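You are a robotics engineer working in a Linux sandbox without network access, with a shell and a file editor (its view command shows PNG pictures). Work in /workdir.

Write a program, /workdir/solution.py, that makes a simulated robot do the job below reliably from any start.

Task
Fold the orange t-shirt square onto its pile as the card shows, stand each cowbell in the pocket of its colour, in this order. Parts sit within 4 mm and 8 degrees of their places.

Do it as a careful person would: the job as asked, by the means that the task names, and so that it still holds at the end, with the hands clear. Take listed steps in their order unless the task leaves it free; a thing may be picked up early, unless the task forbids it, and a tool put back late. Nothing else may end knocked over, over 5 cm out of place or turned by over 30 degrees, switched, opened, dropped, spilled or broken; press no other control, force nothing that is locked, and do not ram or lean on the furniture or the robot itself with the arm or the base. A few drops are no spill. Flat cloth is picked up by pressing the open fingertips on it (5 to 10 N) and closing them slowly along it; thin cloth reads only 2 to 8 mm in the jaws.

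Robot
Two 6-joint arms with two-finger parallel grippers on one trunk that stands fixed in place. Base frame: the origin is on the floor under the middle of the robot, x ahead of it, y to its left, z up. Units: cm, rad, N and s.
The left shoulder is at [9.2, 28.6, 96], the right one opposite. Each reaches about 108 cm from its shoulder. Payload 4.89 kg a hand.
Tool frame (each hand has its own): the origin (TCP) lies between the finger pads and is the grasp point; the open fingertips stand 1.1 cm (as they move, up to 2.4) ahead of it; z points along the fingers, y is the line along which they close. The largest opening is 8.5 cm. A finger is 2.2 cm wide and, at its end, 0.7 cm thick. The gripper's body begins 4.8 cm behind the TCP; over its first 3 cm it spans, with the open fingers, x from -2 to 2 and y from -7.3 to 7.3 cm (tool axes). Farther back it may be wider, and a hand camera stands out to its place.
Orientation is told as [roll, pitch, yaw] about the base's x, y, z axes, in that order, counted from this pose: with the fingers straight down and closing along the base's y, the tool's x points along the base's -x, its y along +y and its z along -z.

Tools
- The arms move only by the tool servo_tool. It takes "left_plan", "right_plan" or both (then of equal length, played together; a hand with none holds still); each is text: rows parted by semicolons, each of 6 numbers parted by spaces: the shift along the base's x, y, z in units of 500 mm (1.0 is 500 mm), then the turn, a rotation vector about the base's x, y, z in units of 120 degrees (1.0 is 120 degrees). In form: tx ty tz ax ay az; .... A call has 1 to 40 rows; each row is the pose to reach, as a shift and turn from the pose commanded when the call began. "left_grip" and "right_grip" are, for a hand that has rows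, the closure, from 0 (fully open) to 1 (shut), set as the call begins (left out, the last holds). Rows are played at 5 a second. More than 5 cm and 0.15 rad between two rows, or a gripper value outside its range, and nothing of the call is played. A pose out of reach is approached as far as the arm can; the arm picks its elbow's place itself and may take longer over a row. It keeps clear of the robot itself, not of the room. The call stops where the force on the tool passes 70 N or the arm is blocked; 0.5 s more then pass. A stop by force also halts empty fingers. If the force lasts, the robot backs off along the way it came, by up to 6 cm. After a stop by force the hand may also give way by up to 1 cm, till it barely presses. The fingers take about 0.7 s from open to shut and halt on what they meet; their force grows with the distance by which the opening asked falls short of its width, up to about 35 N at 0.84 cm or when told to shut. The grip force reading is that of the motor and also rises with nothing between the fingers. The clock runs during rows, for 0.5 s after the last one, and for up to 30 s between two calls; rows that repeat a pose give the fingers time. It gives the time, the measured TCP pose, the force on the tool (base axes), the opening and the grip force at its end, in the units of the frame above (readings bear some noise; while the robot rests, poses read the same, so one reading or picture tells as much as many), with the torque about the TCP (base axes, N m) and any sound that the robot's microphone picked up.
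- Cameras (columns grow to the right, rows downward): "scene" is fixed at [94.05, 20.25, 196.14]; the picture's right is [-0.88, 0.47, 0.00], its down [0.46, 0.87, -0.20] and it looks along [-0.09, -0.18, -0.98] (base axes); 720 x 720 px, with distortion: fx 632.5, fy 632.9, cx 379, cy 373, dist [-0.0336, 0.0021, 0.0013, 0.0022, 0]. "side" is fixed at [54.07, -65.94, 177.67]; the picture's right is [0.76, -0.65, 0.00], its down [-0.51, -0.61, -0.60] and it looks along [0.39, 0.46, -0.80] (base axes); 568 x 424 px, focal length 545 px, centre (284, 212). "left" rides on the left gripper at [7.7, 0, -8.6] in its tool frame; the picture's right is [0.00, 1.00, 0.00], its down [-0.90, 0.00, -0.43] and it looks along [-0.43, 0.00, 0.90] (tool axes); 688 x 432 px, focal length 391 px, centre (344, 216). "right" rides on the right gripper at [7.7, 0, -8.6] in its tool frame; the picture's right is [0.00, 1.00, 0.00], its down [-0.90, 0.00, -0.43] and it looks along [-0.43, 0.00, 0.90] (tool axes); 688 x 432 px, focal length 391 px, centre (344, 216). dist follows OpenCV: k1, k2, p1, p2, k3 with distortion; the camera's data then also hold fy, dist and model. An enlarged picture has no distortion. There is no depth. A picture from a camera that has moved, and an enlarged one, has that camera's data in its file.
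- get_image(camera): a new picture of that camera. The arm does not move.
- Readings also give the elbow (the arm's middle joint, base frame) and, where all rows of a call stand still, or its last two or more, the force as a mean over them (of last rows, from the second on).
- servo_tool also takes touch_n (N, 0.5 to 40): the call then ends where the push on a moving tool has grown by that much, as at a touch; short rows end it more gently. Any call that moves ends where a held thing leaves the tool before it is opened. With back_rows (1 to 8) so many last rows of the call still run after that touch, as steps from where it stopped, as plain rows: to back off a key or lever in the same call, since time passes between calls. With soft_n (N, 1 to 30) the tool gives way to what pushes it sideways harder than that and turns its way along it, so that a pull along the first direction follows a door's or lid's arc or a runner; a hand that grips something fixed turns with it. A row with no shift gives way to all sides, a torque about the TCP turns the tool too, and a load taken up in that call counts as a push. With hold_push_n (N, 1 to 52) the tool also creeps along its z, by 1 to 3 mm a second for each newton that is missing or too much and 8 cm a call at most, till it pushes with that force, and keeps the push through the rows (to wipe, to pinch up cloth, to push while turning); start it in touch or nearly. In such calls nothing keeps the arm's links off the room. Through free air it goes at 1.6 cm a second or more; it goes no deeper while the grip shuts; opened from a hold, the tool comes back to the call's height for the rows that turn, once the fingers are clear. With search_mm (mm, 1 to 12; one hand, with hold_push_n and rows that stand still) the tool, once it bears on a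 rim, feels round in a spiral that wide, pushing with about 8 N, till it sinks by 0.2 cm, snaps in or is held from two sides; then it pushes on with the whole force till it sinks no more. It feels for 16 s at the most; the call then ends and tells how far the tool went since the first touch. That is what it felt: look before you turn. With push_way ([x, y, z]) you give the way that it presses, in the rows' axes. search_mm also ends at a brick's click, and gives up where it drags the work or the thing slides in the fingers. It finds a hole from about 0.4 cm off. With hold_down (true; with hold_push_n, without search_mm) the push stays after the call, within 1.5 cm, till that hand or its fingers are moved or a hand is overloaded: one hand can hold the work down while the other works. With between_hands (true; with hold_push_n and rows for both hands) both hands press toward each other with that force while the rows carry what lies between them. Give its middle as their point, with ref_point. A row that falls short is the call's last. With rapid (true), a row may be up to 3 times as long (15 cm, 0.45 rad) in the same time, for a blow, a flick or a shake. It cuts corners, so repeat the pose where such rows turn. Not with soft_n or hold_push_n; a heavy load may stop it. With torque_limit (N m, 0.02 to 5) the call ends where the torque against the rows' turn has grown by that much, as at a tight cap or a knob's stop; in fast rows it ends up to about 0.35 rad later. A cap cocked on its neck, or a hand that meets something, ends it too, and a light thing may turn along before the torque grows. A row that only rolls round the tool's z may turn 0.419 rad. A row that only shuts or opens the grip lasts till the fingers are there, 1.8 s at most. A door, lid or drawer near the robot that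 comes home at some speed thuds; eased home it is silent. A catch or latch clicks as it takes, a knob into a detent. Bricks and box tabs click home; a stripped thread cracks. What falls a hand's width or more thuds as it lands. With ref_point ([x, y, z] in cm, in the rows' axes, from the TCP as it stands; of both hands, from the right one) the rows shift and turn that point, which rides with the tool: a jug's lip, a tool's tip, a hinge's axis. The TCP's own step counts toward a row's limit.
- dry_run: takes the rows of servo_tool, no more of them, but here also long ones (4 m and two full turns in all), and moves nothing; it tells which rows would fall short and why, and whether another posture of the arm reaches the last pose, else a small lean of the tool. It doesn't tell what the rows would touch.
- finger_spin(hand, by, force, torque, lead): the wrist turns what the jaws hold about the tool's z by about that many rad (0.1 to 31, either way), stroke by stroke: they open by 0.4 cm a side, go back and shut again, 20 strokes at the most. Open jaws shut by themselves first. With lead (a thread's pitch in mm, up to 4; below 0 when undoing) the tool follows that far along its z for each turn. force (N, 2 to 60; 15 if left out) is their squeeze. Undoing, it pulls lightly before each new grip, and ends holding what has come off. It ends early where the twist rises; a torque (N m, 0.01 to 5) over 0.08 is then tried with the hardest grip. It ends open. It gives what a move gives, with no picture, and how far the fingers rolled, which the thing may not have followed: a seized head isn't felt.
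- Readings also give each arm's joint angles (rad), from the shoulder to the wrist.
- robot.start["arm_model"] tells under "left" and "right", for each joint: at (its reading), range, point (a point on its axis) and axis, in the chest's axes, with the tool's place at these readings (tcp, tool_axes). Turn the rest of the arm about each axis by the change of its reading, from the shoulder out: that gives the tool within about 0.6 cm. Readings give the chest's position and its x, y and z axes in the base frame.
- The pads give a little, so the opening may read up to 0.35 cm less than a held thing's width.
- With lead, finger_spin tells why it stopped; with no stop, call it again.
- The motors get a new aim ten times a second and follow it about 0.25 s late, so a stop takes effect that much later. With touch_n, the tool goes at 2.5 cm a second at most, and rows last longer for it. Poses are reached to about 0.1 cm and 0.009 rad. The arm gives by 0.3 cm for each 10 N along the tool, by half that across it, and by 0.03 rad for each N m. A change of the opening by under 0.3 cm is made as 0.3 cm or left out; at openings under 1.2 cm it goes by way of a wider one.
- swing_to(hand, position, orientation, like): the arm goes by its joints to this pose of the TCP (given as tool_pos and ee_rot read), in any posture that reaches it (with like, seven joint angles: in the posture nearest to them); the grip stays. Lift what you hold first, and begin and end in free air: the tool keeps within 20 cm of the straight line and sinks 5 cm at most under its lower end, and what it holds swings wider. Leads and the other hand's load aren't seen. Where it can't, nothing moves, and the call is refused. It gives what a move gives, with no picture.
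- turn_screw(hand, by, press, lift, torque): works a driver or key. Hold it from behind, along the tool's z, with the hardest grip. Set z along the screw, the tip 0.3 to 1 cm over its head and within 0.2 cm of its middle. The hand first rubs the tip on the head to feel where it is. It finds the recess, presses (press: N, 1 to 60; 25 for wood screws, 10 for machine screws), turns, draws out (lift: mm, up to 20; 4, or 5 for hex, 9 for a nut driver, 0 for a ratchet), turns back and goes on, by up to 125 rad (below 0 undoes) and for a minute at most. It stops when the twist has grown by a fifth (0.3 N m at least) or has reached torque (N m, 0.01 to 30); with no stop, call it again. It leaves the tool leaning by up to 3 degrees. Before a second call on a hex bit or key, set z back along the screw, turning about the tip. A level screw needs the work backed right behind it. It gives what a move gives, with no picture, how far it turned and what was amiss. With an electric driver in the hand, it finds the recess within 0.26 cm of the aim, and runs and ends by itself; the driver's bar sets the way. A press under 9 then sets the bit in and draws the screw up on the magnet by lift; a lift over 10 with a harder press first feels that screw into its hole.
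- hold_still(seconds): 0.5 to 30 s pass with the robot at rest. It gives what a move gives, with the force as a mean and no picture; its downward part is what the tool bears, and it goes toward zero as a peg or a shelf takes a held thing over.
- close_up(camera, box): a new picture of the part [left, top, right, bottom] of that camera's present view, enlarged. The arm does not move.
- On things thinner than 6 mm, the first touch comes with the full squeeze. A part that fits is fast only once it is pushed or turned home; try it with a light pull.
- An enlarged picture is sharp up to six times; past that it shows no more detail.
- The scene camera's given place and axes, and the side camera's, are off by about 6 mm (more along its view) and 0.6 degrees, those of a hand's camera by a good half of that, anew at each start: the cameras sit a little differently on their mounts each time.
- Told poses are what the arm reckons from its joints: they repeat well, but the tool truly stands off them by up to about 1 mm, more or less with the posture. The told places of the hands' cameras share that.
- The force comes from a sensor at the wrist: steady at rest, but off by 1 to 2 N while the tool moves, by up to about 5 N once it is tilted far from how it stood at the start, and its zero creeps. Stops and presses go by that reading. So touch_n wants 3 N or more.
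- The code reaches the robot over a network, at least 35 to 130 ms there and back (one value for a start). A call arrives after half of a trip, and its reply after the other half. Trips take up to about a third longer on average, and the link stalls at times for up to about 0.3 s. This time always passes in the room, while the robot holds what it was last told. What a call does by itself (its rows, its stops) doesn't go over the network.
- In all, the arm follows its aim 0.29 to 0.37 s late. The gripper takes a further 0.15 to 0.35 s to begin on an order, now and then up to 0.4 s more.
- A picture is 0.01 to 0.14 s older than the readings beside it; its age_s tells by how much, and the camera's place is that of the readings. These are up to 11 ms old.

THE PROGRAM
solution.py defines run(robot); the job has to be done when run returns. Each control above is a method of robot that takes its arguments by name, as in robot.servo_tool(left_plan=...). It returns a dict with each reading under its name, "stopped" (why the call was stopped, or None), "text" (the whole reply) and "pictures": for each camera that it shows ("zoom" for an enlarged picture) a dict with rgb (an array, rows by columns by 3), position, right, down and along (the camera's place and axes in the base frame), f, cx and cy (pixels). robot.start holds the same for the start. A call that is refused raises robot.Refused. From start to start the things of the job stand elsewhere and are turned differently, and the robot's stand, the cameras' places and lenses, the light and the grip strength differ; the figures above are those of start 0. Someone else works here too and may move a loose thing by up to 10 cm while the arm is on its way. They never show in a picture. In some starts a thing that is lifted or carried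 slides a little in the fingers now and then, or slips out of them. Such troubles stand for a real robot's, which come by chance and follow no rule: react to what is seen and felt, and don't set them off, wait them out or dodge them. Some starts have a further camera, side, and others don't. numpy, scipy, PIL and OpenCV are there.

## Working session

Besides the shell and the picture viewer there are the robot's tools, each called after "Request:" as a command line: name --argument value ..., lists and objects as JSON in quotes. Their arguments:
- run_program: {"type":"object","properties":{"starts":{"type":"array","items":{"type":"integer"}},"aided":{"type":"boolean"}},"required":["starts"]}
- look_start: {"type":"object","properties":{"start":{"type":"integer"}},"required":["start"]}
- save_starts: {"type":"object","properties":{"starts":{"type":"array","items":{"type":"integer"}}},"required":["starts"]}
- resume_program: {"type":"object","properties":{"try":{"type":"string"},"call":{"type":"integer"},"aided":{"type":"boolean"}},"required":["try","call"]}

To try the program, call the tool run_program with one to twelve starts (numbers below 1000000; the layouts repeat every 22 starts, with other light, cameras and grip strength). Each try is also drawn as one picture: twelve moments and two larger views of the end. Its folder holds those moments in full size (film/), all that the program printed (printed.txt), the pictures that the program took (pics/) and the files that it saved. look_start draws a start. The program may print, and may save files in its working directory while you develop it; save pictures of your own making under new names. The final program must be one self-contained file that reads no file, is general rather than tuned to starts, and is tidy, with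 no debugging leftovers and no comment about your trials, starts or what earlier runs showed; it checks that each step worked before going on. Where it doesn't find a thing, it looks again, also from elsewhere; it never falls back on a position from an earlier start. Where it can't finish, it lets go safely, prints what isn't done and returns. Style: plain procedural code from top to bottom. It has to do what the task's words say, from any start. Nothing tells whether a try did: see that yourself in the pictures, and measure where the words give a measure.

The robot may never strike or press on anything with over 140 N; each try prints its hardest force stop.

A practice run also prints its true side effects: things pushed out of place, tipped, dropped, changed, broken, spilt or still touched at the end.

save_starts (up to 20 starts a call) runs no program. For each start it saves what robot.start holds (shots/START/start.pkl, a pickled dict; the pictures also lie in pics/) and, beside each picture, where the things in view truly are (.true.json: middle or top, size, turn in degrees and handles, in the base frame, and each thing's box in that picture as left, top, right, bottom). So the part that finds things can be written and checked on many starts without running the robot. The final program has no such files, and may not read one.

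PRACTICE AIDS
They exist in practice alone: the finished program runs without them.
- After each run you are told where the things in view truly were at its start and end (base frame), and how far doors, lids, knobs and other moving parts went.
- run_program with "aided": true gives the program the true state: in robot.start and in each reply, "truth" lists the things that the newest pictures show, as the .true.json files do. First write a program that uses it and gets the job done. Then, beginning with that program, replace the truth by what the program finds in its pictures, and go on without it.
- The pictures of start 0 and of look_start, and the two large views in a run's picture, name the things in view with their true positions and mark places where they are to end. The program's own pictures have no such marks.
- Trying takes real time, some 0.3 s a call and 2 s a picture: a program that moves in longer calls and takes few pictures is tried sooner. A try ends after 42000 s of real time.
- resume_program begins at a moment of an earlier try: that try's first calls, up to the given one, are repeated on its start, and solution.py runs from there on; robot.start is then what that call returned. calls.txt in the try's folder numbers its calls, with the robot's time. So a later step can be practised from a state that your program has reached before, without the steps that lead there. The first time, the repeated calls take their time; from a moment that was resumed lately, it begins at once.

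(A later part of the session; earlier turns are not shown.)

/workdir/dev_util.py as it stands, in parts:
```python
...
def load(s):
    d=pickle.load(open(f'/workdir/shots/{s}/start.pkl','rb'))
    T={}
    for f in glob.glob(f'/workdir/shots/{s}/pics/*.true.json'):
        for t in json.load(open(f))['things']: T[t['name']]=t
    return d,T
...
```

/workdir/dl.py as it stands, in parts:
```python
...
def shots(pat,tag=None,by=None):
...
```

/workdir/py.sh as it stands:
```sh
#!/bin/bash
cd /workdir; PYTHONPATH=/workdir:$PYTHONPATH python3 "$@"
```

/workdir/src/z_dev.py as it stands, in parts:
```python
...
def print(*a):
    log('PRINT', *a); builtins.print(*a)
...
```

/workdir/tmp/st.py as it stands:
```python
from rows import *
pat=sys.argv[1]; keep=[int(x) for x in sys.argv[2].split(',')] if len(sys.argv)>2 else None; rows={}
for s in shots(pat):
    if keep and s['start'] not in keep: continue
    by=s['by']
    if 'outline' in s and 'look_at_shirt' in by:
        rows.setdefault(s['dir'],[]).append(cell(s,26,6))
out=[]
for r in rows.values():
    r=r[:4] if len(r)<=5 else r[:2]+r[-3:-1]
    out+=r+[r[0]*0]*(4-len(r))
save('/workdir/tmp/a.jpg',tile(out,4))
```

```bash
cd /workdir && grep -nE '^(15[3-9]|16[0-4]) ' runs/023_start1732/log.txt | cut -c1-220; python3 - <<'E'
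from PIL import Image
a=Image.open('/workdir/runs/023_start1732/film/09_462s.png'); b=Image.open('/workdir/runs/023_start1754/film/'+sorted(__import__('os').listdir('/workdir/runs/023_start1754/film'))[9]); print(a.size,b.size)
E
ls runs/023_start1754/film; grep -h 'push_pile_back' runs/023*/log.txt runs/021*/log.txt runs/01[89]*/log.txt| grep -v 'travel<' | grep -v 'look<' | cut -c40-200 | head -40
```

```text
182:154 travel<push_pile_back<put_on_pile t=427.2 real=4380   | l [82.7, 43.2, 27.0] F[-0.1, 0.4, -0.3] w2.96 g0 | r [38.0, -16.4, 4.0] F[-0.1, -0.1, 1.4] w8.53 g0
183:155 push_pile_back<put_on_pile<fold_shirt t=435.9 real=4561   | r [25.0, -59.6, 1.9] F[-3.7, 8.0, 17.5] w8.67 g4
184:156 push_pile_back<put_on_pile<fold_shirt t=440.2 real=4647   | r [17.6, -75.0, 0.9] F[0.6, -0.4, 1.8] w8.53 g0
185:157 travel<look<stack_outline t=441.7 real=4650   | l [82.7, 43.2, 27.0] F[-0.4, 0.0, 0.3] w2.96 g0 | r [17.6, -75.0, 18.0] F[0.1, -0.7, 0.7] w8.53 g0
186:158 travel<look<stack_outline t=443.8 real=4655   | l [82.7, 43.2, 27.0] F[-0.5, 0.4, 0.5] w2.96 g0 | r [13.2, -79.0, 28.8] F[1.1, -0.2, 1.3] w8.53 g0
188:160 travel<push_pile_back<put_on_pile t=447.0 real=4668   | l [82.7, 43.2, 27.0] F[-0.5, 0.0, 0.5] w2.96 g0 | r [33.5, -66.9, 4.0] F[0.5, -1.1, 2.1] w8.53 g0
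189:161 push_pile_back<put_on_pile<fold_shirt t=451.7 real=4757   | r [29.4, -79.3, 1.0] F[-0.3, -0.6, 1.6] w8.53 g0
190:162 travel<look<stack_outline t=453.4 real=4760   | l [82.7, 43.2, 27.0] F[-0.4, 0.8, 0.1] w2.96 g0 | r [29.5, -79.4, 18.0] F[-0.4, -0.2, 0.9] w8.53 g0
191:163 travel<look<stack_outline t=455.5 real=4765   | l [82.7, 43.2, 27.0] F[-0.7, 0.2, 0.0] w2.96 g0 | r [22.3, -79.6, 26.8] F[0.3, 0.2, 1.0] w8.53 g0
(640, 400) (640, 400)
00_0s.png
01_28s.png
02_53s.png
03_93s.png
04_121s.png
05_156s.png
06_202s.png
07_259s.png
08_331s.png
09_458s.png
10_572s.png
11_701s.png
rt t=473.5 real=4234   | r [14.0, -83.8, 0.9] F[0.7, -0.9, -0.2] w8.51 g0
rt t=309.5 real=3906   | r [18.1, -88.7, 1.0] F[0.8, 0.0, -1.6] w8.50 g0
rt t=323.6 real=3964   | r [16.3, -89.1, 1.0] F[0.6, -0.3, -1.3] w8.50 g0
rt t=371.4 real=4128   | r [15.2, -88.0, 0.9] F[-1.6, -2.2, -0.8] w8.51 g0
rt t=319.1 real=3945   | r [17.9, -74.8, 1.0] F[0.6, -0.9, -0.5] w8.51 g0
rt t=332.3 real=4001   | r [4.6, -84.0, 1.1] F[3.6, -1.0, -0.3] w8.51 g0
rt t=350.9 real=3911   | r [14.7, -88.5, 1.0] F[-1.2, -0.6, 0.2] w8.51 g0
rt t=435.9 real=4561   | r [25.0, -59.6, 1.9] F[-3.7, 8.0, 17.5] w8.67 g4
rt t=440.2 real=4647   | r [17.6, -75.0, 0.9] F[0.6, -0.4, 1.8] w8.53 g0
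rt t=451.7 real=4757   | r [29.4, -79.3, 1.0] F[-0.3, -0.6, 1.6] w8.53 g0
rt t=308.4 real=3894   | r [14.6, -79.3, 1.0] F[-1.7, -1.3, -1.2] w8.53 g0
rt t=382.5 real=4117   | r [18.6, -85.4, 1.0] F[-2.1, -0.8, -3.3] w8.48 g0
rt t=345.2 real=4041   | r [16.2, -75.9, 0.9] F[0.3, -0.6, 0.5] w8.48 g0
rt t=359.7 real=4085   | r [15.5, -76.1, 1.0] F[0.4, -0.9, 0.4] w8.48 g0
rt t=423.9 real=4545   | r [11.0, -75.4, 0.9] F[0.1, 0.0, 0.3] w8.51 g0
rt t=436.4 real=4610   | r [4.0, -88.4, 1.0] F[-1.0, -1.3, 0.9] w8.51 g0
rt t=458.5 real=4841   | r [24.1, -60.8, 2.0] F[-2.7, 10.2, 17.4] w8.71 g3
rt t=462.0 real=4898 STOP stopped in row 15 (right hand): the held thing lef  | r [18.5, -76.6, 1.8] F[-0.1, 0.2, 1.2] w8.51 g0
rt t=413.3 real=7494   | r [14.0, -83.5, 0.9] F[0.5, -1.1, -0.5] w8.52 g0
rt t=332.5 real=7593   | r [15.4, -88.1, 1.0] F[-0.2, -0.4, 1.2] w8.48 g0
rt t=303.1 real=7594   | r [14.5, -88.0, 1.0] F[-0.2, -1.1, -0.1] w8.52 g0
rt t=386.9 real=8143   | r [15.0, -78.8, 1.0] F[-1.3, -2.4, -0.6] w8.53 g0
rt t=238.5 real=7424   | r [11.7, -89.3, 1.1] F[-1.1, -1.0, 0.6] w8.52 g0
rt t=395.0 real=7843   | r [14.7, -79.7, 1.0] F[-1.6, -0.6, -0.3] w8.53 g0
rt t=286.4 real=7567   | r [14.3, -79.2, 1.0] F[0.3, -0.5, -1.2] w8.51 g0
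rt t=300.6 real=7647   | r [12.5, -79.3, 1.0] F[1.0, -1.5, -1.1] w8.51 g0
rt t=311.8 real=7783   | r [15.6, -75.9, 1.0] F[-1.2, -1.9, -1.9] w8.53 g0
rt t=326.8 real=7925   | r [14.8, -75.8, 1.0] F[-1.1, -2.0, -2.1] w8.53 g0
rt t=286.2 real=6280   | r [15.3, -86.4, 0.9] F[0.5, -1.8, 1.7] w8.52 g0
rt t=293.9 real=6188   | r [13.9, -76.8, 1.0] F[-0.4, -1.1, -1.2] w8.53 g0
rt t=289.0 real=6459   | r [13.0, -81.5, 1.1] F[-0.2, 1.5, -2.1] w8.52 g0
rt t=411.4 real=6775   | r [13.8, -83.3, 1.0] F[-0.1, -0.4, 1.1] w8.52 g0
rt t=339.6 real=6220   | r [18.4, -88.6, 0.9] F[2.4, -2.1, -1.9] w8.48 g0
rt t=353.4 real=6296   | r [16.2, -89.2, 1.0] F[2.7, -1.7, -2.2] w8.48 g0
rt t=369.3 real=6981   | r [14.6, -77.0, 0.9] F[0.8, -1.5, -2.1] w8.48 g0
rt t=383.4 real=7053   | r [3.5, -87.2, 1.0] F[0.2, -0.7, -0.8] w8.48 g0
rt t=396.1 real=7085   | r [8.4, -101.0, 0.9] F[-1.0, 2.6, 2.4] w8.48 g0
rt t=410.2 real=7116   | r [8.4, -101.1, 0.9] F[-1.6, 3.2, 2.4] w8.48 g0
rt t=401.6 real=6651   | r [14.2, -74.7, 1.0] F[-2.9, 0.3, -0.7] w8.52 g0
rt t=416.0 real=6749   | r [4.4, -83.5, 1.0] F[-1.8, 0.6, 1.8] w8.52 g0
```

View /workdir/runs/023_start1754/film/09_458s.png

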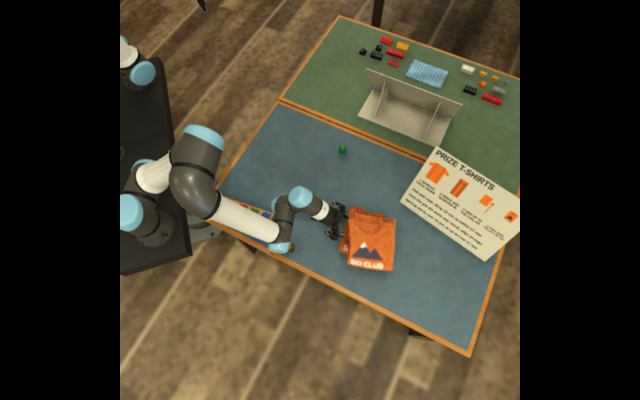

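```bash
cd /workdir && cat src/x_pile.py; sed -n '80,140p' mock2.py
```

```text
def drag(shift, press, step, wait):
    middle = state["pile"][0]; goal = middle + shift
    outward = bearing(middle + goal - 2 * state["shoulder"]["right"][:2])
    places = [place - 2 * heading(outward) for place in (middle, goal)]
    turn = next((t for t in [grip_turn(outward, lean) for lean in range(0, 52, 3)] if all(reaches("right", tips_at(place, 4, t, OPEN)) for place in places)), None)
    travel({"right": tips_at(places[0], 7, turn, OPEN)}, {"right": OPEN})
    move("right", [tips_at(places[0], PILE_HEIGHT - 1, turn, OPEN)], step=0.5, touch_n=7)
    here = state["aim"]["right"]
    if wait < 0:
        play({"right": [here] * -wait}, hold_push_n=press, push_way=[0, 0, -1]); here = state["aim"]["right"]; wait = 2
    play({"right": [here] * wait + rows_through([{"right": shifted(here, (*shift, 0))}], step)["right"]}, hold_push_n=press, push_way=[0, 0, -1])
    move("right", [shifted(state["aim"]["right"], UP * 8)], step=2)
    state["pile"] = goal, *state["pile"][1:]
    a = [true(n) for n in ('pile0', 'pile1')]; find_pile(); b = [true(n) for n in ('pile0', 'pile1')]
    log('DRAG', press, step, wait, 'lean', round(lean_of(turn)), np.array(shift), 'moved', *[(y[0] - x[0])[:2] for x, y in zip(a, b)], 'turned', *[wrap(y[1] - x[1], 180) for x, y in zip(a, b)])
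def run(robot):
    robot = Proxy(robot); state.clear(); state.update(robot=robot, reply=robot.start, tint={}, mount={}, bells={}, seated=set())
    press, step, wait = [(10, 1.5, 6), (15, 1.5, 6), (22, 1.5, 6), (30, 1.5, 6), (15, 0.7, 6), (22, 0.7, 6), (22, 2.5, 6), (15, 1.5, -6), (22, 1.5, -6), (22, 1.5, 3), (15, 1.5, 10), (22, 1.5, 6)][VAR.index(which())]
    try:
        first_survey(); find_pile()
        d = np.array([0., -11.]) if state['pile'][0][1] > -96 and abs(bearing(state['axes'][0])) < 20 else np.array([-3., 4.])
        drag(d, press, step, wait); drag(-d, press, step, wait)
        if d[1] > 0: drag(np.array([0., -8.]), press, step, wait)
    except Exception: log(traceback.format_exc())
VAR = [1607, 1612, 1613, 1614, 1616, 1617, 1624, 1625, 1626, 1627, 1611, 1619]
                if m.w[h]>H[2]+.2 and h+'_grip' in kw: W['held']=None
                else:
                    m.w[h]=H[2]
                    if H[1]=='board':
                        b=g.carried((np.array([*W['board'][0],0]),g.about_z(W['board'][1])),before[h],pose(h)); W['board']=(b[0][:2],W['board'][1]+g.wrap(g.bearing(b[1][:,0])-W['board'][1]))
                    else:
                        b=g.carried(W['bells'][H[1]],before[h],pose(h)); fl=1.8 if g.to_rectangle(b[0][:2],*W['board'],g.BOARD_HALF)<0 else 0
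                        if b[0][2]<fl-.01: m.P[h]=(m.P[h][0]+[0,0,fl-b[0][2]],m.P[h][1]); b=g.shifted(b,g.UP*(fl-b[0][2])); stopped='touch'
                        W['bells'][H[1]]=b
            elif W and m.w[h]<w0[h]-.5:
                p=pose(h)[0]; c=near(p[:2]); caller=[f.name for f in traceback.extract_stack()]
                if 'pick_bell' in caller and p[2]<7: W['held']=(h,c,2.0 if w0[h]<5 else 3.0); m.w[h]=W['held'][2]
                elif 'slide_board' in caller and p[2]<4: W['held']=(h,'board',6.5); m.w[h]=6.5
        return m.rep(stopped=stopped,**{h+'_contact_force':[0,0,7. if g.tips_of(pose(h))[2]<1.5 else 0] for h in m.P})
    m.servo_tool=servo2
    if bells_only:
        for n in('spread_shirt','lay_face_down','fold_far_side','fold_in_half','put_on_pile'): G[n]=lambda *a:st.pop('heap',0)
    t=time.time(); err=''
    G['print']=lambda *a:ev.append('PRINT '+' '.join(map(str,a)))
    try: G['run'](m)
    except Exception as e: err=repr(e) if isinstance(e,G['Trouble']) else traceback.format_exc()[-700:]
    print('== %s sim %.0f s, %d calls, cpu %.0f:'%(name,m.t,m.n,time.time()-t),' '.join(ev),err)
    for i in m.issues[:(99 if verbose else 5)]: print('     ',i[:150])
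    im=np.full((240,400,3),60,np.uint8); P=lambda q:(np.stack([10-np.asarray(q)[...,1],72-np.asarray(q)[...,0]],-1)*3).astype(np.int32)
    poly=lambda q,c:cv2.polylines(im,[P(q)],True,c,1)
    poly(g.box((34,-61),0,(34,61),0),(200,200,200)); poly(g.box(*W['pile'],0),(255,128,0)); poly(circle(W['heap'],10),(255,128,0)); poly(g.box(*W['home'],g.BOARD_HALF,0),(120,120,120))
    [poly(g.box(*a,0),(0,200,0)) for a in W.get('area',[])]
    b,bs=W.get('cleared',(W['board'],W['bells'])); poly(g.box(*b,g.BOARD_HALF,0),(255,255,0))
    for c in bs: poly(circle(g.bell_place(bs[c]),1.7),(255,255,255)); poly([g.bell_place(bs[c]),g.bell_place(W['bells0'][c])],(120,120,255))
    if 'turned' in W: poly(g.box(*W['turned'],(11,9),0),(255,0,255))
    cv2.putText(im,name,(5,15),0,.5,(255,255,0)); return im
if __name__=='__main__':
    A=sys.argv[1:]; save('/workdir/tmp/a.jpg',tile([go(k,'-v' in A,'-b' in A) for k in A if k[0]!='-'],5))
```

```bash
cd /workdir && for k in 1730 1752 1719; do echo == $k; grep -E 'lay_face_down|TENSION|fold_far|fold_in_half' runs/023_start$k/log.txt | grep -vE 'look<|^[0-9]+ (travel|pinch)<' | cut -c1-200; done; python3 - <<'E'
import pickle,numpy as np
for k in (1730,1719,1732,1720):
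    s=pickle.load(open('/workdir/runs/023_start%d/shots.pkl'%k,'rb'))[-1]
    print(k,[np.round(s['axes'].T@(np.array([9.2,y,96])-s['origin']),1) for y in (28.6,-28.6)],np.degrees(np.arctan2(s['axes'][0,1],s['axes'][0,0])))
E
./py.sh tmp/st.py '02[13]*' 1719,1697,1699,1700,1730
```

```text
== 1730
SHIRT lay_face_down<fold_shirt x 4.5 33.5 y -22.5 24.17 area 909.9 rect [19.0, 0.83] 0.0 [14.5, 23.33] TRUE None
PINCH lay_face_down<fold_shirt True r [6.6, -65.0, 0.0] lean 33 w0.24 l [27.5, -62.7, -0.0] lean 12 w0.68
089 draw_cloth<lay_face_down<fold_shirt t=230.6 real=2011   | l [31.9, -30.8, 43.0] F[1.2, -1.6, -0.5] w0.36 g34 | r [27.5, -69.3, 43.0] F[-4.5, 5.4, 0.8] w0.24 g34
TENSION 4.52
090 draw_cloth<lay_face_down<fold_shirt t=234.9 real=2173   | l [-5.6, -30.9, 1.4] F[1.6, -0.7, -0.6] w0.36 g34 | r [-7.1, -69.5, 1.4] F[-3.8, 4.1, 0.7] w0.24 g34
091 draw_cloth<fold_over<lay_face_down t=238.6 real=2342   | l [3.0, -30.8, 1.3] F[2.5, -2.0, 1.2] w0.32 g34 | r [4.4, -68.3, 1.3] F[-0.3, -0.6, -1.1] w0.24 g34
092 let_go<fold_over<lay_face_down t=240.5 real=2401   | l [3.0, -30.8, 1.5] F[1.1, -1.2, 1.0] w3.00 g0 | r [4.4, -68.3, 1.5] F[0.6, -1.6, -1.1] w3.04 g0
093 let_go<fold_over<lay_face_down t=242.0 real=2428   | l [5.5, -31.2, 12.7] F[1.1, -1.1, 0.4] w3.00 g0 | r [5.6, -67.6, 13.3] F[0.1, -1.1, -1.5] w3.04 g0
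SHIRT fold_far_side<fold_shirt x 0.0 23.67 y -23.67 20.5 area 868.49 rect [11.89, -1.62] -0.37 [11.83, 22.06] TRUE None
== 1752
SHIRT lay_face_down<fold_shirt x 4.83 34.5 y -22.33 24.5 area 935.9 rect [19.67, 1.08] 0.0 [14.83, 23.42] TRUE None
PINCH lay_face_down<fold_shirt True r [7.1, -64.6, 0.0] lean 33 w0.25 l [28.3, -62.2, -0.0] lean 12 w0.76
093 draw_cloth<lay_face_down<fold_shirt t=252.4 real=2422   | l [31.9, -30.0, 43.0] F[5.6, -2.1, -0.6] w0.36 g30 | r [27.4, -68.7, 43.0] F[-2.8, 0.9, 1.9] w0.25 g31
TENSION 3.78
094 draw_cloth<lay_face_down<fold_shirt t=256.7 real=2543   | l [-5.6, -30.1, 1.4] F[5.2, -1.7, 0.2] w0.36 g30 | r [-7.0, -69.0, 1.3] F[-2.0, 1.1, 2.0] w0.25 g31
095 draw_cloth<fold_over<lay_face_down t=260.5 real=2709   | l [2.9, -30.1, 1.3] F[-0.8, -2.2, 0.7] w0.36 g30 | r [4.5, -67.7, 1.3] F[-0.3, 0.1, 0.3] w0.25 g31
096 let_go<fold_over<lay_face_down t=262.5 real=2782   | l [3.0, -30.0, 1.6] F[-2.2, -1.7, 1.3] w3.05 g0 | r [4.4, -67.6, 1.5] F[0.3, -0.3, -0.4] w3.05 g0
097 let_go<fold_over<lay_face_down t=264.1 real=2819   | l [5.5, -30.4, 12.7] F[-1.2, -1.2, -0.3] w3.05 g0 | r [5.6, -67.0, 13.2] F[0.5, -0.2, -0.5] w3.05 g0
SHIRT fold_far_side<fold_shirt x 0.0 25.17 y -23.83 21.33 area 921.83 rect [12.64, -1.27] -0.26 [12.58, 22.57] TRUE None
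PINCH fold_far_side<fold_shirt True r [21.2, -66.3, 0.0] lean 30 w0.36 l [24.3, -37.6, -0.0] lean 0 w0.25
103 draw_cloth<fold_over<fold_far_side t=288.7 real=3183   | l [10.6, -37.6, 1.4] F[3.1, -0.7, 0.1] w0.25 g31 | r [13.5, -67.8, 1.4] F[-1.5, -0.1, 2.2] w0.36 g9
104 let_go<fold_over<fold_far_side t=290.7 real=3239   | l [10.5, -37.6, 1.6] F[3.6, 0.6, 1.8] w3.00 g0 | r [13.5, -67.8, 1.6] F[-1.1, -1.0, 0.5] w3.05 g0
105 let_go<fold_over<fold_far_side t=292.2 real=3267   | l [7.7, -37.6, 12.5] F[2.7, 0.1, -0.2] w3.05 g0 | r [10.8, -66.6, 12.3] F[-1.0, -1.1, 1.0] w3.05 g0
SHIRT fold_in_half<fold_shirt x -1.33 17.17 y -23.17 21.0 area 712.35 rect [7.71, -1.18] 1.5 [9.02, 22.08] TRUE None
PINCH fold_in_half<fold_shirt True r [1.3, -26.9, 0.1] lean 39 w0.36 l [14.8, -29.1, 0.1] lean 11 w0.25
111 draw_cloth<fold_over<fold_in_half t=315.9 real=3569   | l [14.6, -64.1, 2.4] F[-0.3, -0.5, 0.1] w0.25 g31 | r [1.0, -66.2, 2.4] F[-0.4, -0.7, 3.8] w0.36 g30
112 let_go<fold_over<fold_in_half t=317.8 real=3627   | l [14.6, -64.1, 2.6] F[0.2, 0.1, -0.7] w3.05 g0 | r [1.0, -66.2, 2.6] F[-0.7, -1.6, 1.7] w3.05 g0
113 let_go<fold_over<fold_in_half t=319.4 real=3661   | l [14.0, -63.6, 14.6] F[0.7, 0.4, -1.0] w3.05 g0 | r [-1.5, -67.7, 13.3] F[-0.8, -1.7, 1.3] w3.05 g0
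== 1719
SHIRT lay_face_down<fold_shirt x 5.0 35.83 y -23.5 23.33 area 977.0 rect [20.42, -0.11] 0.47 [15.37, 23.41] TRUE None
PINCH lay_face_down<fold_shirt True r [7.1, -51.6, 0.0] lean 33 w0.23 l [29.8, -48.1, -0.0] lean 12 w0.34
120 draw_cloth<lay_face_down<fold_shirt t=317.9 real=1908   | l [35.9, -17.2, 43.0] F[0.9, -3.0, -0.9] w0.34 g24 | r [34.6, -56.1, 42.9] F[0.3, -1.4, -0.3] w0.23 g24
TENSION 0.79
121 draw_cloth<lay_face_down<fold_shirt t=322.2 real=2019   | l [-1.7, -16.8, 1.3] F[2.2, -2.9, -0.5] w0.34 g24 | r [-3.0, -56.5, 1.3] F[-0.3, 0.0, 0.7] w0.23 g24
122 draw_cloth<fold_over<lay_face_down t=325.9 real=2185   | l [6.9, -16.8, 1.3] F[1.0, -0.8, 1.0] w0.34 g24 | r [8.4, -55.2, 1.3] F[-1.7, 2.1, 0.0] w0.23 g23
123 let_go<fold_over<lay_face_down t=327.8 real=2264   | l [6.9, -16.7, 1.6] F[-0.1, 0.4, -0.2] w3.04 g0 | r [8.4, -55.2, 1.5] F[-1.3, 0.5, 2.0] w3.04 g0
124 let_go<fold_over<lay_face_down t=329.4 real=2287   | l [9.5, -16.7, 12.7] F[-0.1, 1.1, -0.2] w3.04 g0 | r [10.9, -54.5, 12.5] F[-0.9, 1.5, 0.2] w3.04 g0
SHIRT fold_far_side<fold_shirt x 1.83 31.5 y -23.33 20.5 area 987.46 rect [16.65, -1.13] 2.71 [14.47, 22.08] TRUE None
PINCH fold_far_side<fold_shirt True r [23.8, -54.0, 0.0] lean 0 w0.23 l [30.6, -25.4, -0.0] lean 0 w0.27
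130 draw_cloth<fold_over<fold_far_side t=348.6 real=2545   | l [9.3, -25.4, 1.5] F[-0.1, -1.0, 0.7] w0.27 g24 | r [14.1, -54.0, 1.4] F[1.3, -2.4, 0.5] w0.23 g24
131 let_go<fold_over<fold_far_side t=350.5 real=2611   | l [9.4, -25.4, 1.7] F[0.1, -0.6, 2.6] w3.04 g0 | r [14.1, -54.0, 1.6] F[2.2, -2.3, 1.9] w3.00 g0
132 let_go<fold_over<fold_far_side t=352.0 real=2646   | l [6.5, -25.4, 12.5] F[-0.1, -1.0, -0.4] w2.96 g0 | r [11.3, -54.0, 12.5] F[1.5, -2.2, -0.2] w3.04 g0
SHIRT fold_in_half<fold_shirt x 2.5 19.33 y -23.0 20.5 area 685.36 rect [10.92, -1.25] 0.0 [8.42, 21.75] TRUE None
PINCH fold_in_half<fold_shirt True r [5.6, -14.0, 0.1] lean 39 w0.30 l [17.4, -15.5, 0.1] lean 7 w0.27
138 draw_cloth<fold_over<fold_in_half t=372.7 real=3049   | l [16.9, -51.5, 2.4] F[-1.2, -1.0, 1.3] w0.23 g24 | r [5.2, -53.0, 2.4] F[0.5, -0.8, 0.9] w0.27 g24
139 let_go<fold_over<fold_in_half t=374.4 real=3098   | l [16.9, -51.5, 2.6] F[-0.6, -0.7, 0.3] w3.04 g0 | r [5.2, -53.0, 2.6] F[0.5, -1.9, 0.6] w3.00 g0
140 let_go<fold_over<fold_in_half t=375.9 real=3132   | l [16.8, -51.1, 14.6] F[0.4, -0.2, -0.7] w3.04 g0 | r [2.7, -54.5, 13.3] F[0.5, -1.5, 0.5] w3.00 g0
1730 [array([-25.8, -15.7,  22. ]), array([-66.3, -56.1,  22. ])] -45.0
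1719 [array([-6. , 24.7, 22. ]), array([-46.4, -15.7,  22. ])] -45.0
1732 [array([38.5, 55.1, 22. ]), array([-1.6, 14.3, 22. ])] -44.5
1720 [array([-58.3, -15.9,  22. ]), array([-57.8, -73.1,  22. ])] 0.5
```

View /workdir/tmp/a.jpg

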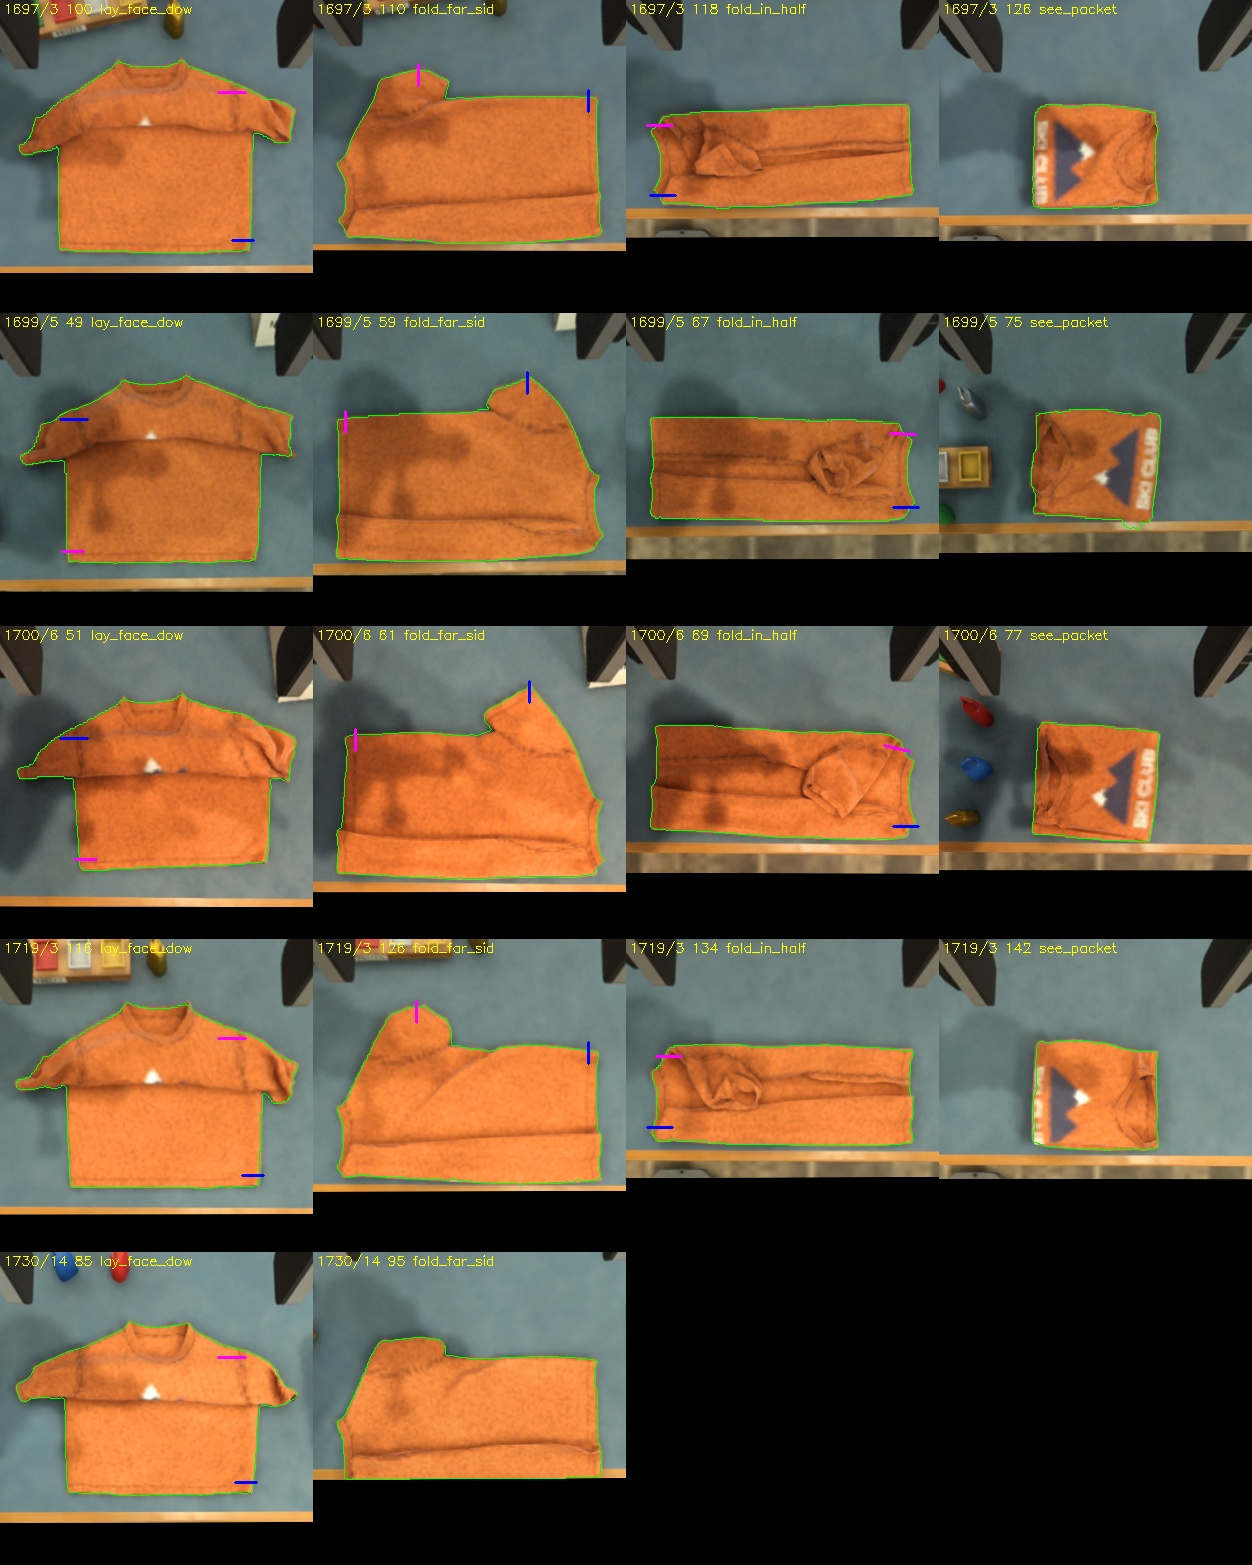

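```bash
cd /workdir && cat src/b_see.py | sed -n '1,220p'
```

```text
# ---------------------------------------------------------------- pictures

def in_table_frame(picture, camera):
    """A picture's data in the table's frame. A hand's camera is placed by what it saw of its fingers."""
    shot = dict(picture, camera=camera, position=state["axes"].T @ (picture["position"] - state["origin"]))
    for name in ("right", "down", "along"):
        shot[name] = state["axes"].T @ picture[name]
    if camera in state["mount"]:
        position, turn = measured(camera)
        shot["position"] = position + turn @ state["mount"][camera]
    return shot


def take(camera):
    """A new picture from a hand. Its first ones also calibrate that camera."""
    picture = state["robot"].get_image(camera=camera)["pictures"][camera]
    if camera not in state["mount"] and opening(camera) > OPEN - 0.2:
        note_mount(camera, picture)
    if camera not in state["tint"]:
        note_tint(in_table_frame(picture, camera), (30, -60), (28, 58))
    return in_table_frame(picture, camera)


def pixels(shot, points):
    """Where points fall in a picture, as column and row."""
    ray = points - shot["position"]
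    depth = np.maximum(ray @ shot["along"], 1e-3)
    x, y = np.clip(ray @ shot["right"] / depth, -3, 3), np.clip(ray @ shot["down"] / depth, -3, 3)
    if shot.get("dist") is not None:
        k1, k2, p1, p2, k3 = shot["dist"]
        r2 = x * x + y * y
        gain = 1 + k1 * r2 + k2 * r2 ** 2 + k3 * r2 ** 3
        x, y = x * gain + 2 * p1 * x * y + p2 * (r2 + 2 * x * x), y * gain + p1 * (r2 + 2 * y * y) + 2 * p2 * x * y
    return np.stack([shot["f"] * x + shot["cx"] - 0.5, shot.get("fy", shot["f"]) * y + shot["cy"] - 0.5], -1)


def plan_view(shot, middle, half, height=0.0, scale=6):
    """A picture redrawn as a map of the plane at this height; x runs down the rows, y along the columns."""
    half = np.broadcast_to(half, 2)
    axes = [middle[i] - half[i] + np.arange(int(2 * half[i] * scale) + 1) / scale for i in (0, 1)]
    places = np.stack(np.meshgrid(*axes, indexing="ij"), -1)
    where = pixels(shot, np.dstack([places, np.full(places.shape[:2], height)])).astype(np.float32)
    clear = np.ones(shot["rgb"].shape[:2], np.uint8)
    if shot["camera"] in HANDS:
        for side in (-1, 1):
            fingers = np.array([(0.28, 0.25), (0.32, 0.13), (0.44, 0.13), (0.72, 0.38), (1.0, 0.44), (1.0, 0.6), (0.42, 0.6)])
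            cv2.fillPoly(clear, [(fingers * (side, 1) * shot["f"] + (shot["cx"], shot["cy"])).astype(np.int32)], 0)
    rgb = cv2.remap(cv2.GaussianBlur(shot["rgb"], (0, 0), 0.8), where, None, cv2.INTER_LINEAR)
    logs = np.log(rgb.astype(np.float32) + 3)
    eye = shot["position"]
    return {"rgb": rgb, "places": places, "scale": scale, "light": logs.mean(-1),
            "behind": eye[:2] + (places - eye[:2]) * eye[2] / (eye[2] - height),
            "seen": cv2.remap(clear, where, None, cv2.INTER_NEAREST) > 0,
            "chroma": logs[..., ::2] - logs[..., 1:2] - state["tint"].get(shot["camera"], 0.0)}


def note_tint(shot, middle, half):
    """Takes the table top, the bluest large thing in view, as a camera's colour reference."""
    state["tint"].pop(shot["camera"], None)
    view = plan_view(shot, middle, half, scale=2)
    chroma = view["chroma"][view["seen"] & (view["light"] > np.log(45))]
    if len(chroma) < 100:
        raise Trouble("the table is not in view")
    blueness = 2 * chroma[:, 1] - chroma[:, 0]
    low, high = np.percentile(blueness, [85, 96])
    tint = np.median(chroma[(blueness >= low) & (blueness <= high)], 0)
    state["tint"][shot["camera"]] = np.median(chroma[np.linalg.norm(chroma - tint, axis=1) < 0.15], 0)


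def opened(mask, size):
    disc = cv2.getStructuringElement(cv2.MORPH_ELLIPSE, (int(size) | 1, int(size) | 1))
    return cv2.morphologyEx(mask.astype(np.uint8), cv2.MORPH_OPEN, disc) > 0


def grown(mask, size):
    disc = cv2.getStructuringElement(cv2.MORPH_ELLIPSE, (int(size) | 1, int(size) | 1))
    return cv2.dilate(mask.astype(np.uint8), disc) > 0


def blobs(mask, least):
    """The connected parts of a mask with at least so many pixels, largest first."""
    _, labels, stats, _ = cv2.connectedComponentsWithStats(mask.astype(np.uint8))
    return [labels == i + 1 for i in np.argsort(-stats[1:, 4]) if stats[i + 1, 4] >= least]


def edge_field(shot):
    """For each pixel the edge's strength (0 to 1) and its direction, as a vector at twice the angle."""
    if "edges" not in shot:
        logs = np.log(cv2.GaussianBlur(shot["rgb"].astype(np.float32), (0, 0), 1.1) + 12)
        light = logs.mean(-1, keepdims=True)
        channels = light + 2.0 * (logs - light)
        dx, dy = (cv2.Sobel(channels, -1, *order) / 8 for order in ((1, 0), (0, 1)))
        field = np.dstack([(dy * dy - dx * dx).mean(-1), (-2 * dx * dy).mean(-1)])
        strength = np.linalg.norm(field, axis=-1, keepdims=True) ** 0.5 + 1e-6
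        shot["edges"] = field / strength / (strength + 0.05)
    return shot["edges"]


def edge_match(shot, outline, shifts):
    """How well an outline, under each of the shifts, lies on the picture's edges."""
    ends = pixels(shot, outline)
    run = (ends[:, 1] - ends[:, 0]) @ (1, 1j)
    way = run ** 2 / (np.abs(run) ** 2 + 1e-9)
    weight = np.abs(run) * np.all((ends[:, 0] > 0) & (ends[:, 0] < shot["rgb"].shape[1::-1]), 1)
    weight /= max(weight.sum(), 0.4 * np.abs(run).sum())
    found = cv2.remap(edge_field(shot), pixels(shot, outline.mean(1) + shifts[:, None]).astype(np.float32), None, cv2.INTER_LINEAR)
    return found[..., 0] @ (way.real * weight) + found[..., 1] @ (way.imag * weight)


def grid(span, step, dimensions=2):
    marks = np.arange(-round(span / step), round(span / step) + 1) * step
    return np.stack(np.meshgrid(*[marks] * dimensions, *[[0.0]] * (3 - dimensions)), -1).reshape(-1, 3)


def best_fit(shot, outline_at, place, yaws, span, step):
    """The score, place and yaw at which an outline fits best, searched first widely and then finely."""
    best = (-1.0, place, 0.0)
    for _ in range(3):
        shifts = grid(span, step)
        for yaw in yaws:
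            scores = edge_match(shot, outline_at(place, yaw), shifts)
            if scores.max() > best[0]:
                best = scores.max(), place + shifts[np.argmax(scores), :2], yaw
        score, place, yaw = best
        span, step, yaws = step, step / 2.5, yaw + (yaws[1] - yaws[0]) * np.array([-0.8, -0.4, 0, 0.4, 0.8])
        best = (-1.0, place, yaw)
    return score, place, yaw


def note_mount(hand, picture):
    """Finds where a hand's camera really sits, from the edges of the open fingers in its picture."""
    turn = state["axes"] @ measured(hand)[1]
    shot = dict(picture, position=CAMERA_MOUNT, **{name: turn.T @ picture[name] for name in ("right", "down", "along")})
    lines = ([(1.1, 4.44, 1.0), (1.1, 4.44, -2.65)], [(1.1, 4.96, 1.0), (1.1, 4.96, -2.65), (1.1, 4.44, -2.65)],
             [(1.1, 4.96, 1.1), (1.1, 4.26, 1.1)], [(-1.0, 4.26, 0.6), (-1.0, 4.26, -1.85)],
             [(0.8, 4.26, 1.02), (-0.7, 4.26, 1.02)])
    outline = np.vstack([pieces(np.multiply(line, (1, side, 1))) for line in lines for side in (-1, 1)])
    shift = np.zeros(3)
    for span, step in ((1.2, 0.1), (0.14, 0.02)):
        shifts = shift + grid(span, step, 3)
        scores = edge_match(shot, outline, shifts)
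        shift = shifts[np.argmax(scores)]
    if scores.max() > 0.5:
        state["mount"][hand] = CAMERA_MOUNT - shift


def look_pose(hand, place, distance, slant=15.0, yaw=None):
    """A pose whose camera sees the place from this distance, in the picture's free upper half."""
    if yaw is None:
        yaw = bearing(place - state["shoulder"][hand][:2])
    for slant in np.arange(slant, 60, 3):
        turn = grip_turn(yaw, slant - 17)
        eye = np.array([*(place - distance * np.sin(np.radians(slant)) * heading(yaw)),
                        distance * np.cos(np.radians(slant))])
        pose = eye - turn @ CAMERA_MOUNT, turn
        if posture(hand, pose)[0] > 1.5:
            break
    return pose


def look(place, distance, slant=15.0, yaw=None, hand=None):
    """A picture of a place, by default from the nearer hand; the other hand gets out of the way."""
    place = np.asarray(place, float)
    hand = hand or nearer_hand(place)
    travel({hand: look_pose(hand, place, distance, slant, yaw)}, {hand: OPEN})
    return take(hand)


# ---------------------------------------------------------------- the table

def top_and_rim(view):
    """The table's blue top, and whatever is as warm in colour as its wooden rim."""
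    top = view["seen"] & (np.linalg.norm(view["chroma"], axis=-1) < 0.2) & (view["light"] > np.log(30))
    return opened(top, 1.5 * view["scale"]), view["seen"] & (view["chroma"][..., 0] > 0.3)


def table_edge(view, axis):
    """Where the table's front edge (axis 0) or left end (axis 1) lies, and how many cm of it show."""
    top, rim = top_and_rim(view)
    inward, gap = (1, -1)[axis], round(0.6 * view["scale"])
    counts = (np.roll(top, -inward * gap, axis) & np.roll(rim, inward * gap, axis)).sum(1 - axis)
    counts[:gap + 1] = counts[-gap - 1:] = 0
    best = np.argmax(counts)
    near = slice(max(best - 2 * gap, 0), best + 2 * gap + 1)
    offsets = view["places"].mean(1 - axis)[near, axis]
    return np.average(offsets, weights=counts[near] + 1e-6) - inward * TABLE_RIM, counts[best] / view["scale"]


def set_frame(corner, angle):
    state["origin"], state["axes"] = np.array([*corner, TABLE_TOP]), about_z(angle)
    state["shoulder"] = {hand: state["axes"].T @ ((6.0, 42.0 * SIDE[hand], 96.0) - state["origin"]) for hand in HANDS}
    state["aim"] = {hand: measured(hand) for hand in HANDS}


def shift_frame(shift):
    set_frame((state["origin"] + state["axes"] @ (*shift, 0))[:2], bearing(state["axes"][:, 0]))


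def find_table(picture):
    """Sets the frame roughly, from the scene camera's picture. Tells whether the table's corner was found."""
    set_frame((0.0, 0.0), 0.0)
    shot = in_table_frame(picture, "scene")
    note_tint(shot, (85, -15), (55, 75))
    view = plan_view(shot, (90, -15), (75, 115), scale=3)
    top, rim = top_and_rim(view)
    edges = view["places"][grown(top, 3) & ~top & grown(rim, 5)]

    def sharpness(angle):
        return sum(np.sum(np.histogram(edges @ heading(angle + turn), np.arange(-220, 220, 0.7))[0] ** 2.0)
                   for turn in (0, 90))

    angle = max(np.arange(0, 90, 0.25), key=sharpness)
    spread = view["places"][blobs(top, 1)[0]]
    set_frame((0.0, 0.0), min(angle, angle - 90, key=lambda depth: np.std(spread @ heading(depth))))
    view = plan_view(in_table_frame(picture, "scene"), (45, -10), (75, 110), scale=4)
    (front, front_length), (end, end_length) = table_edge(view, 0), table_edge(view, 1)
    shift_frame((front, end))
    return front_length > 30 and end_length > 11
```

```bash
cd /workdir && for k in 1719 1726 1732 1734 1736 1752 1754; do echo == $k; grep -E '^(CARRIED|PICK|HELD|EXAMINED|CHECK|LOWER|FREE|DRAGBELL|ASIDE)|STOP.*held' runs/023_start$k/log.txt | grep -B4 -A2 -E 'CARRIED.*False|PICK.*None|CHECK False|HELD none' | cut -c1-170 | head -24; done
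```

```text
== 1719
ASIDE gold True
FREE gold True
PICK silver ('left', 0, 2.5, [33.0, -4.0])
022 carry_bell<set_aside<free_bell t=55.1 real=153 STOP stopped in row 7 (left hand): the held thing left   | l [16.9, -18.3, 7.1] F[-0.5, -0.7, -0.4] w0.00 g15
CARRIED silver False {}
ASIDE silver True
FREE silver True
EXAMINED silver [16.0, -23.29] rest 0 floor 0.0 true [15.95, -23.34, 2.9] -28.0 0
PICK silver ('left', 0, 2.5, [49.5, -13.0])
LOWER 1.61
CARRIED silver False {}
ASIDE silver True
FREE silver True
--
PICK blue ('left', 1, 2.5, [20.0, -13.0])
HELD blue fit-exp [1.68, -0.0, -0.21] swing 24.0 true-exp [-0.84, 0.11, 1.28] tilt 19 true-fit [-1.34, 0.11, 1.24] board true-fit [-0.09, 0.04, -0.0]
LOWER 1.32
LOWER 1.73
CARRIED blue False {'into_pocket': True}
EXAMINED blue [49.97, -23.39] rest 0 floor 0.0 true [50.03, -23.48, 2.9] 77.0 0
PICK blue ('left', 0, 2.5, [20.0, -13.0])
== 1726
LOWER 0.62
LOWER 0.62
LOWER 0.63
LOWER -0.02
CARRIED silver False {'into_pocket': True}
EXAMINED silver [21.08, -15.9] rest 0 floor 0.0 true [21.06, -15.97, 2.9] 18.0 0
PICK silver ('left', 0, 2.5, [30.8, -31.2])
== 1732
PICK blue ('right', 0, 2.5, [34.0, -34.2])
HELD blue fit-exp [2.07, -0.0, -0.12] swing 30.0 true-exp [-1.89, -0.19, 1.69] tilt 9 true-fit [-2.5, -0.19, 1.43] board true-fit [0.15, 0.11, 0.0]
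LOWER 1.15
LOWER 1.85
CARRIED blue False {'into_pocket': True}
EXAMINED blue [2.67, -27.93] rest 0 floor 0.0 true [2.64, -28.05, 2.9] -178.5 0
PICK blue ('right', 0, 2.5, [34.1, -34.2])
== 1734
PICK blue ('left', 0, 2.5, [29.5, -28.7])
HELD blue fit-exp [0.14, -0.0, -0.04] swing 2.0 true-exp [0.09, -0.03, -0.01] tilt 0 true-fit [0.05, -0.03, 0.02] board true-fit [-0.05, -0.03, 0.0]
LOWER 0.11
CARRIED blue True {'into_pocket': True}
CHECK False ['blue', 'green', 'red', 'silver']
EXAMINED gold [38.31, -8.97] rest 0 floor 2.1 true [38.1, -8.85, 5.1] -24.0 12
PICK gold ('left', 14, 2.5, [38.2, -8.9])
--
LOWER 0.84
LOWER 0.78
LOWER 0.83
LOWER -0.01
CARRIED gold False {'into_pocket': True}
EXAMINED gold [38.24, -8.98] rest 0 floor 2.1 true [38.1, -8.95, 5.0] -23.0 11
PICK gold ('left', 14, 2.5, [38.2, -9.0])
== 1736
HELD green fit-exp [0.14, 0.0, 0.14] swing 2.0 true-exp [0.1, -0.04, -0.02] tilt 1 true-fit [0.05, -0.04, -0.16] board true-fit [0.03, 0.14, -0.0]
LOWER -0.11
CARRIED green True {'into_pocket': True}
PICK blue ('left', 0, 2.5, [16.0, -10.8])
HELD none
LOWER 1.62
CARRIED blue False {'into_pocket': True}
EXAMINED blue [34.66, -3.65] rest 0 floor 0.0 true [34.57, -3.66, 2.9] -168.75 0
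PICK blue ('left', 14, 2.5, [16.0, -10.8])
== 1752
LOWER 0.52
LOWER 0.53
LOWER 0.54
LOWER -0.01
CARRIED red False {'into_pocket': True}
EXAMINED red [42.05, -44.6] rest 0 floor 0.0 true [42.12, -44.47, 2.9] -204.25 0
PICK red ('left', 0, 2.5, [15.7, -20.5])
== 1754
ASIDE blue True
FREE blue True
139 press_and_slide<fetch_pile<put_on_pile t=382.5 real=4125 STOP stopped in row 1 (right hand): the held thing left  | r [34.7, -30.1, 4.9] F[0.5, -0.3, 0.4] w8.51 g0
166 push_pile_back<put_on_pile<fold_shirt t=462.0 real=4898 STOP stopped in row 15 (right hand): the held thing lef  | r [18.5, -76.6, 1.8] F[-0.1, 0.2, 1.2] w8.51 g0
PICK green None
CARRIED green False {}
ASIDE green True
FREE green True
```

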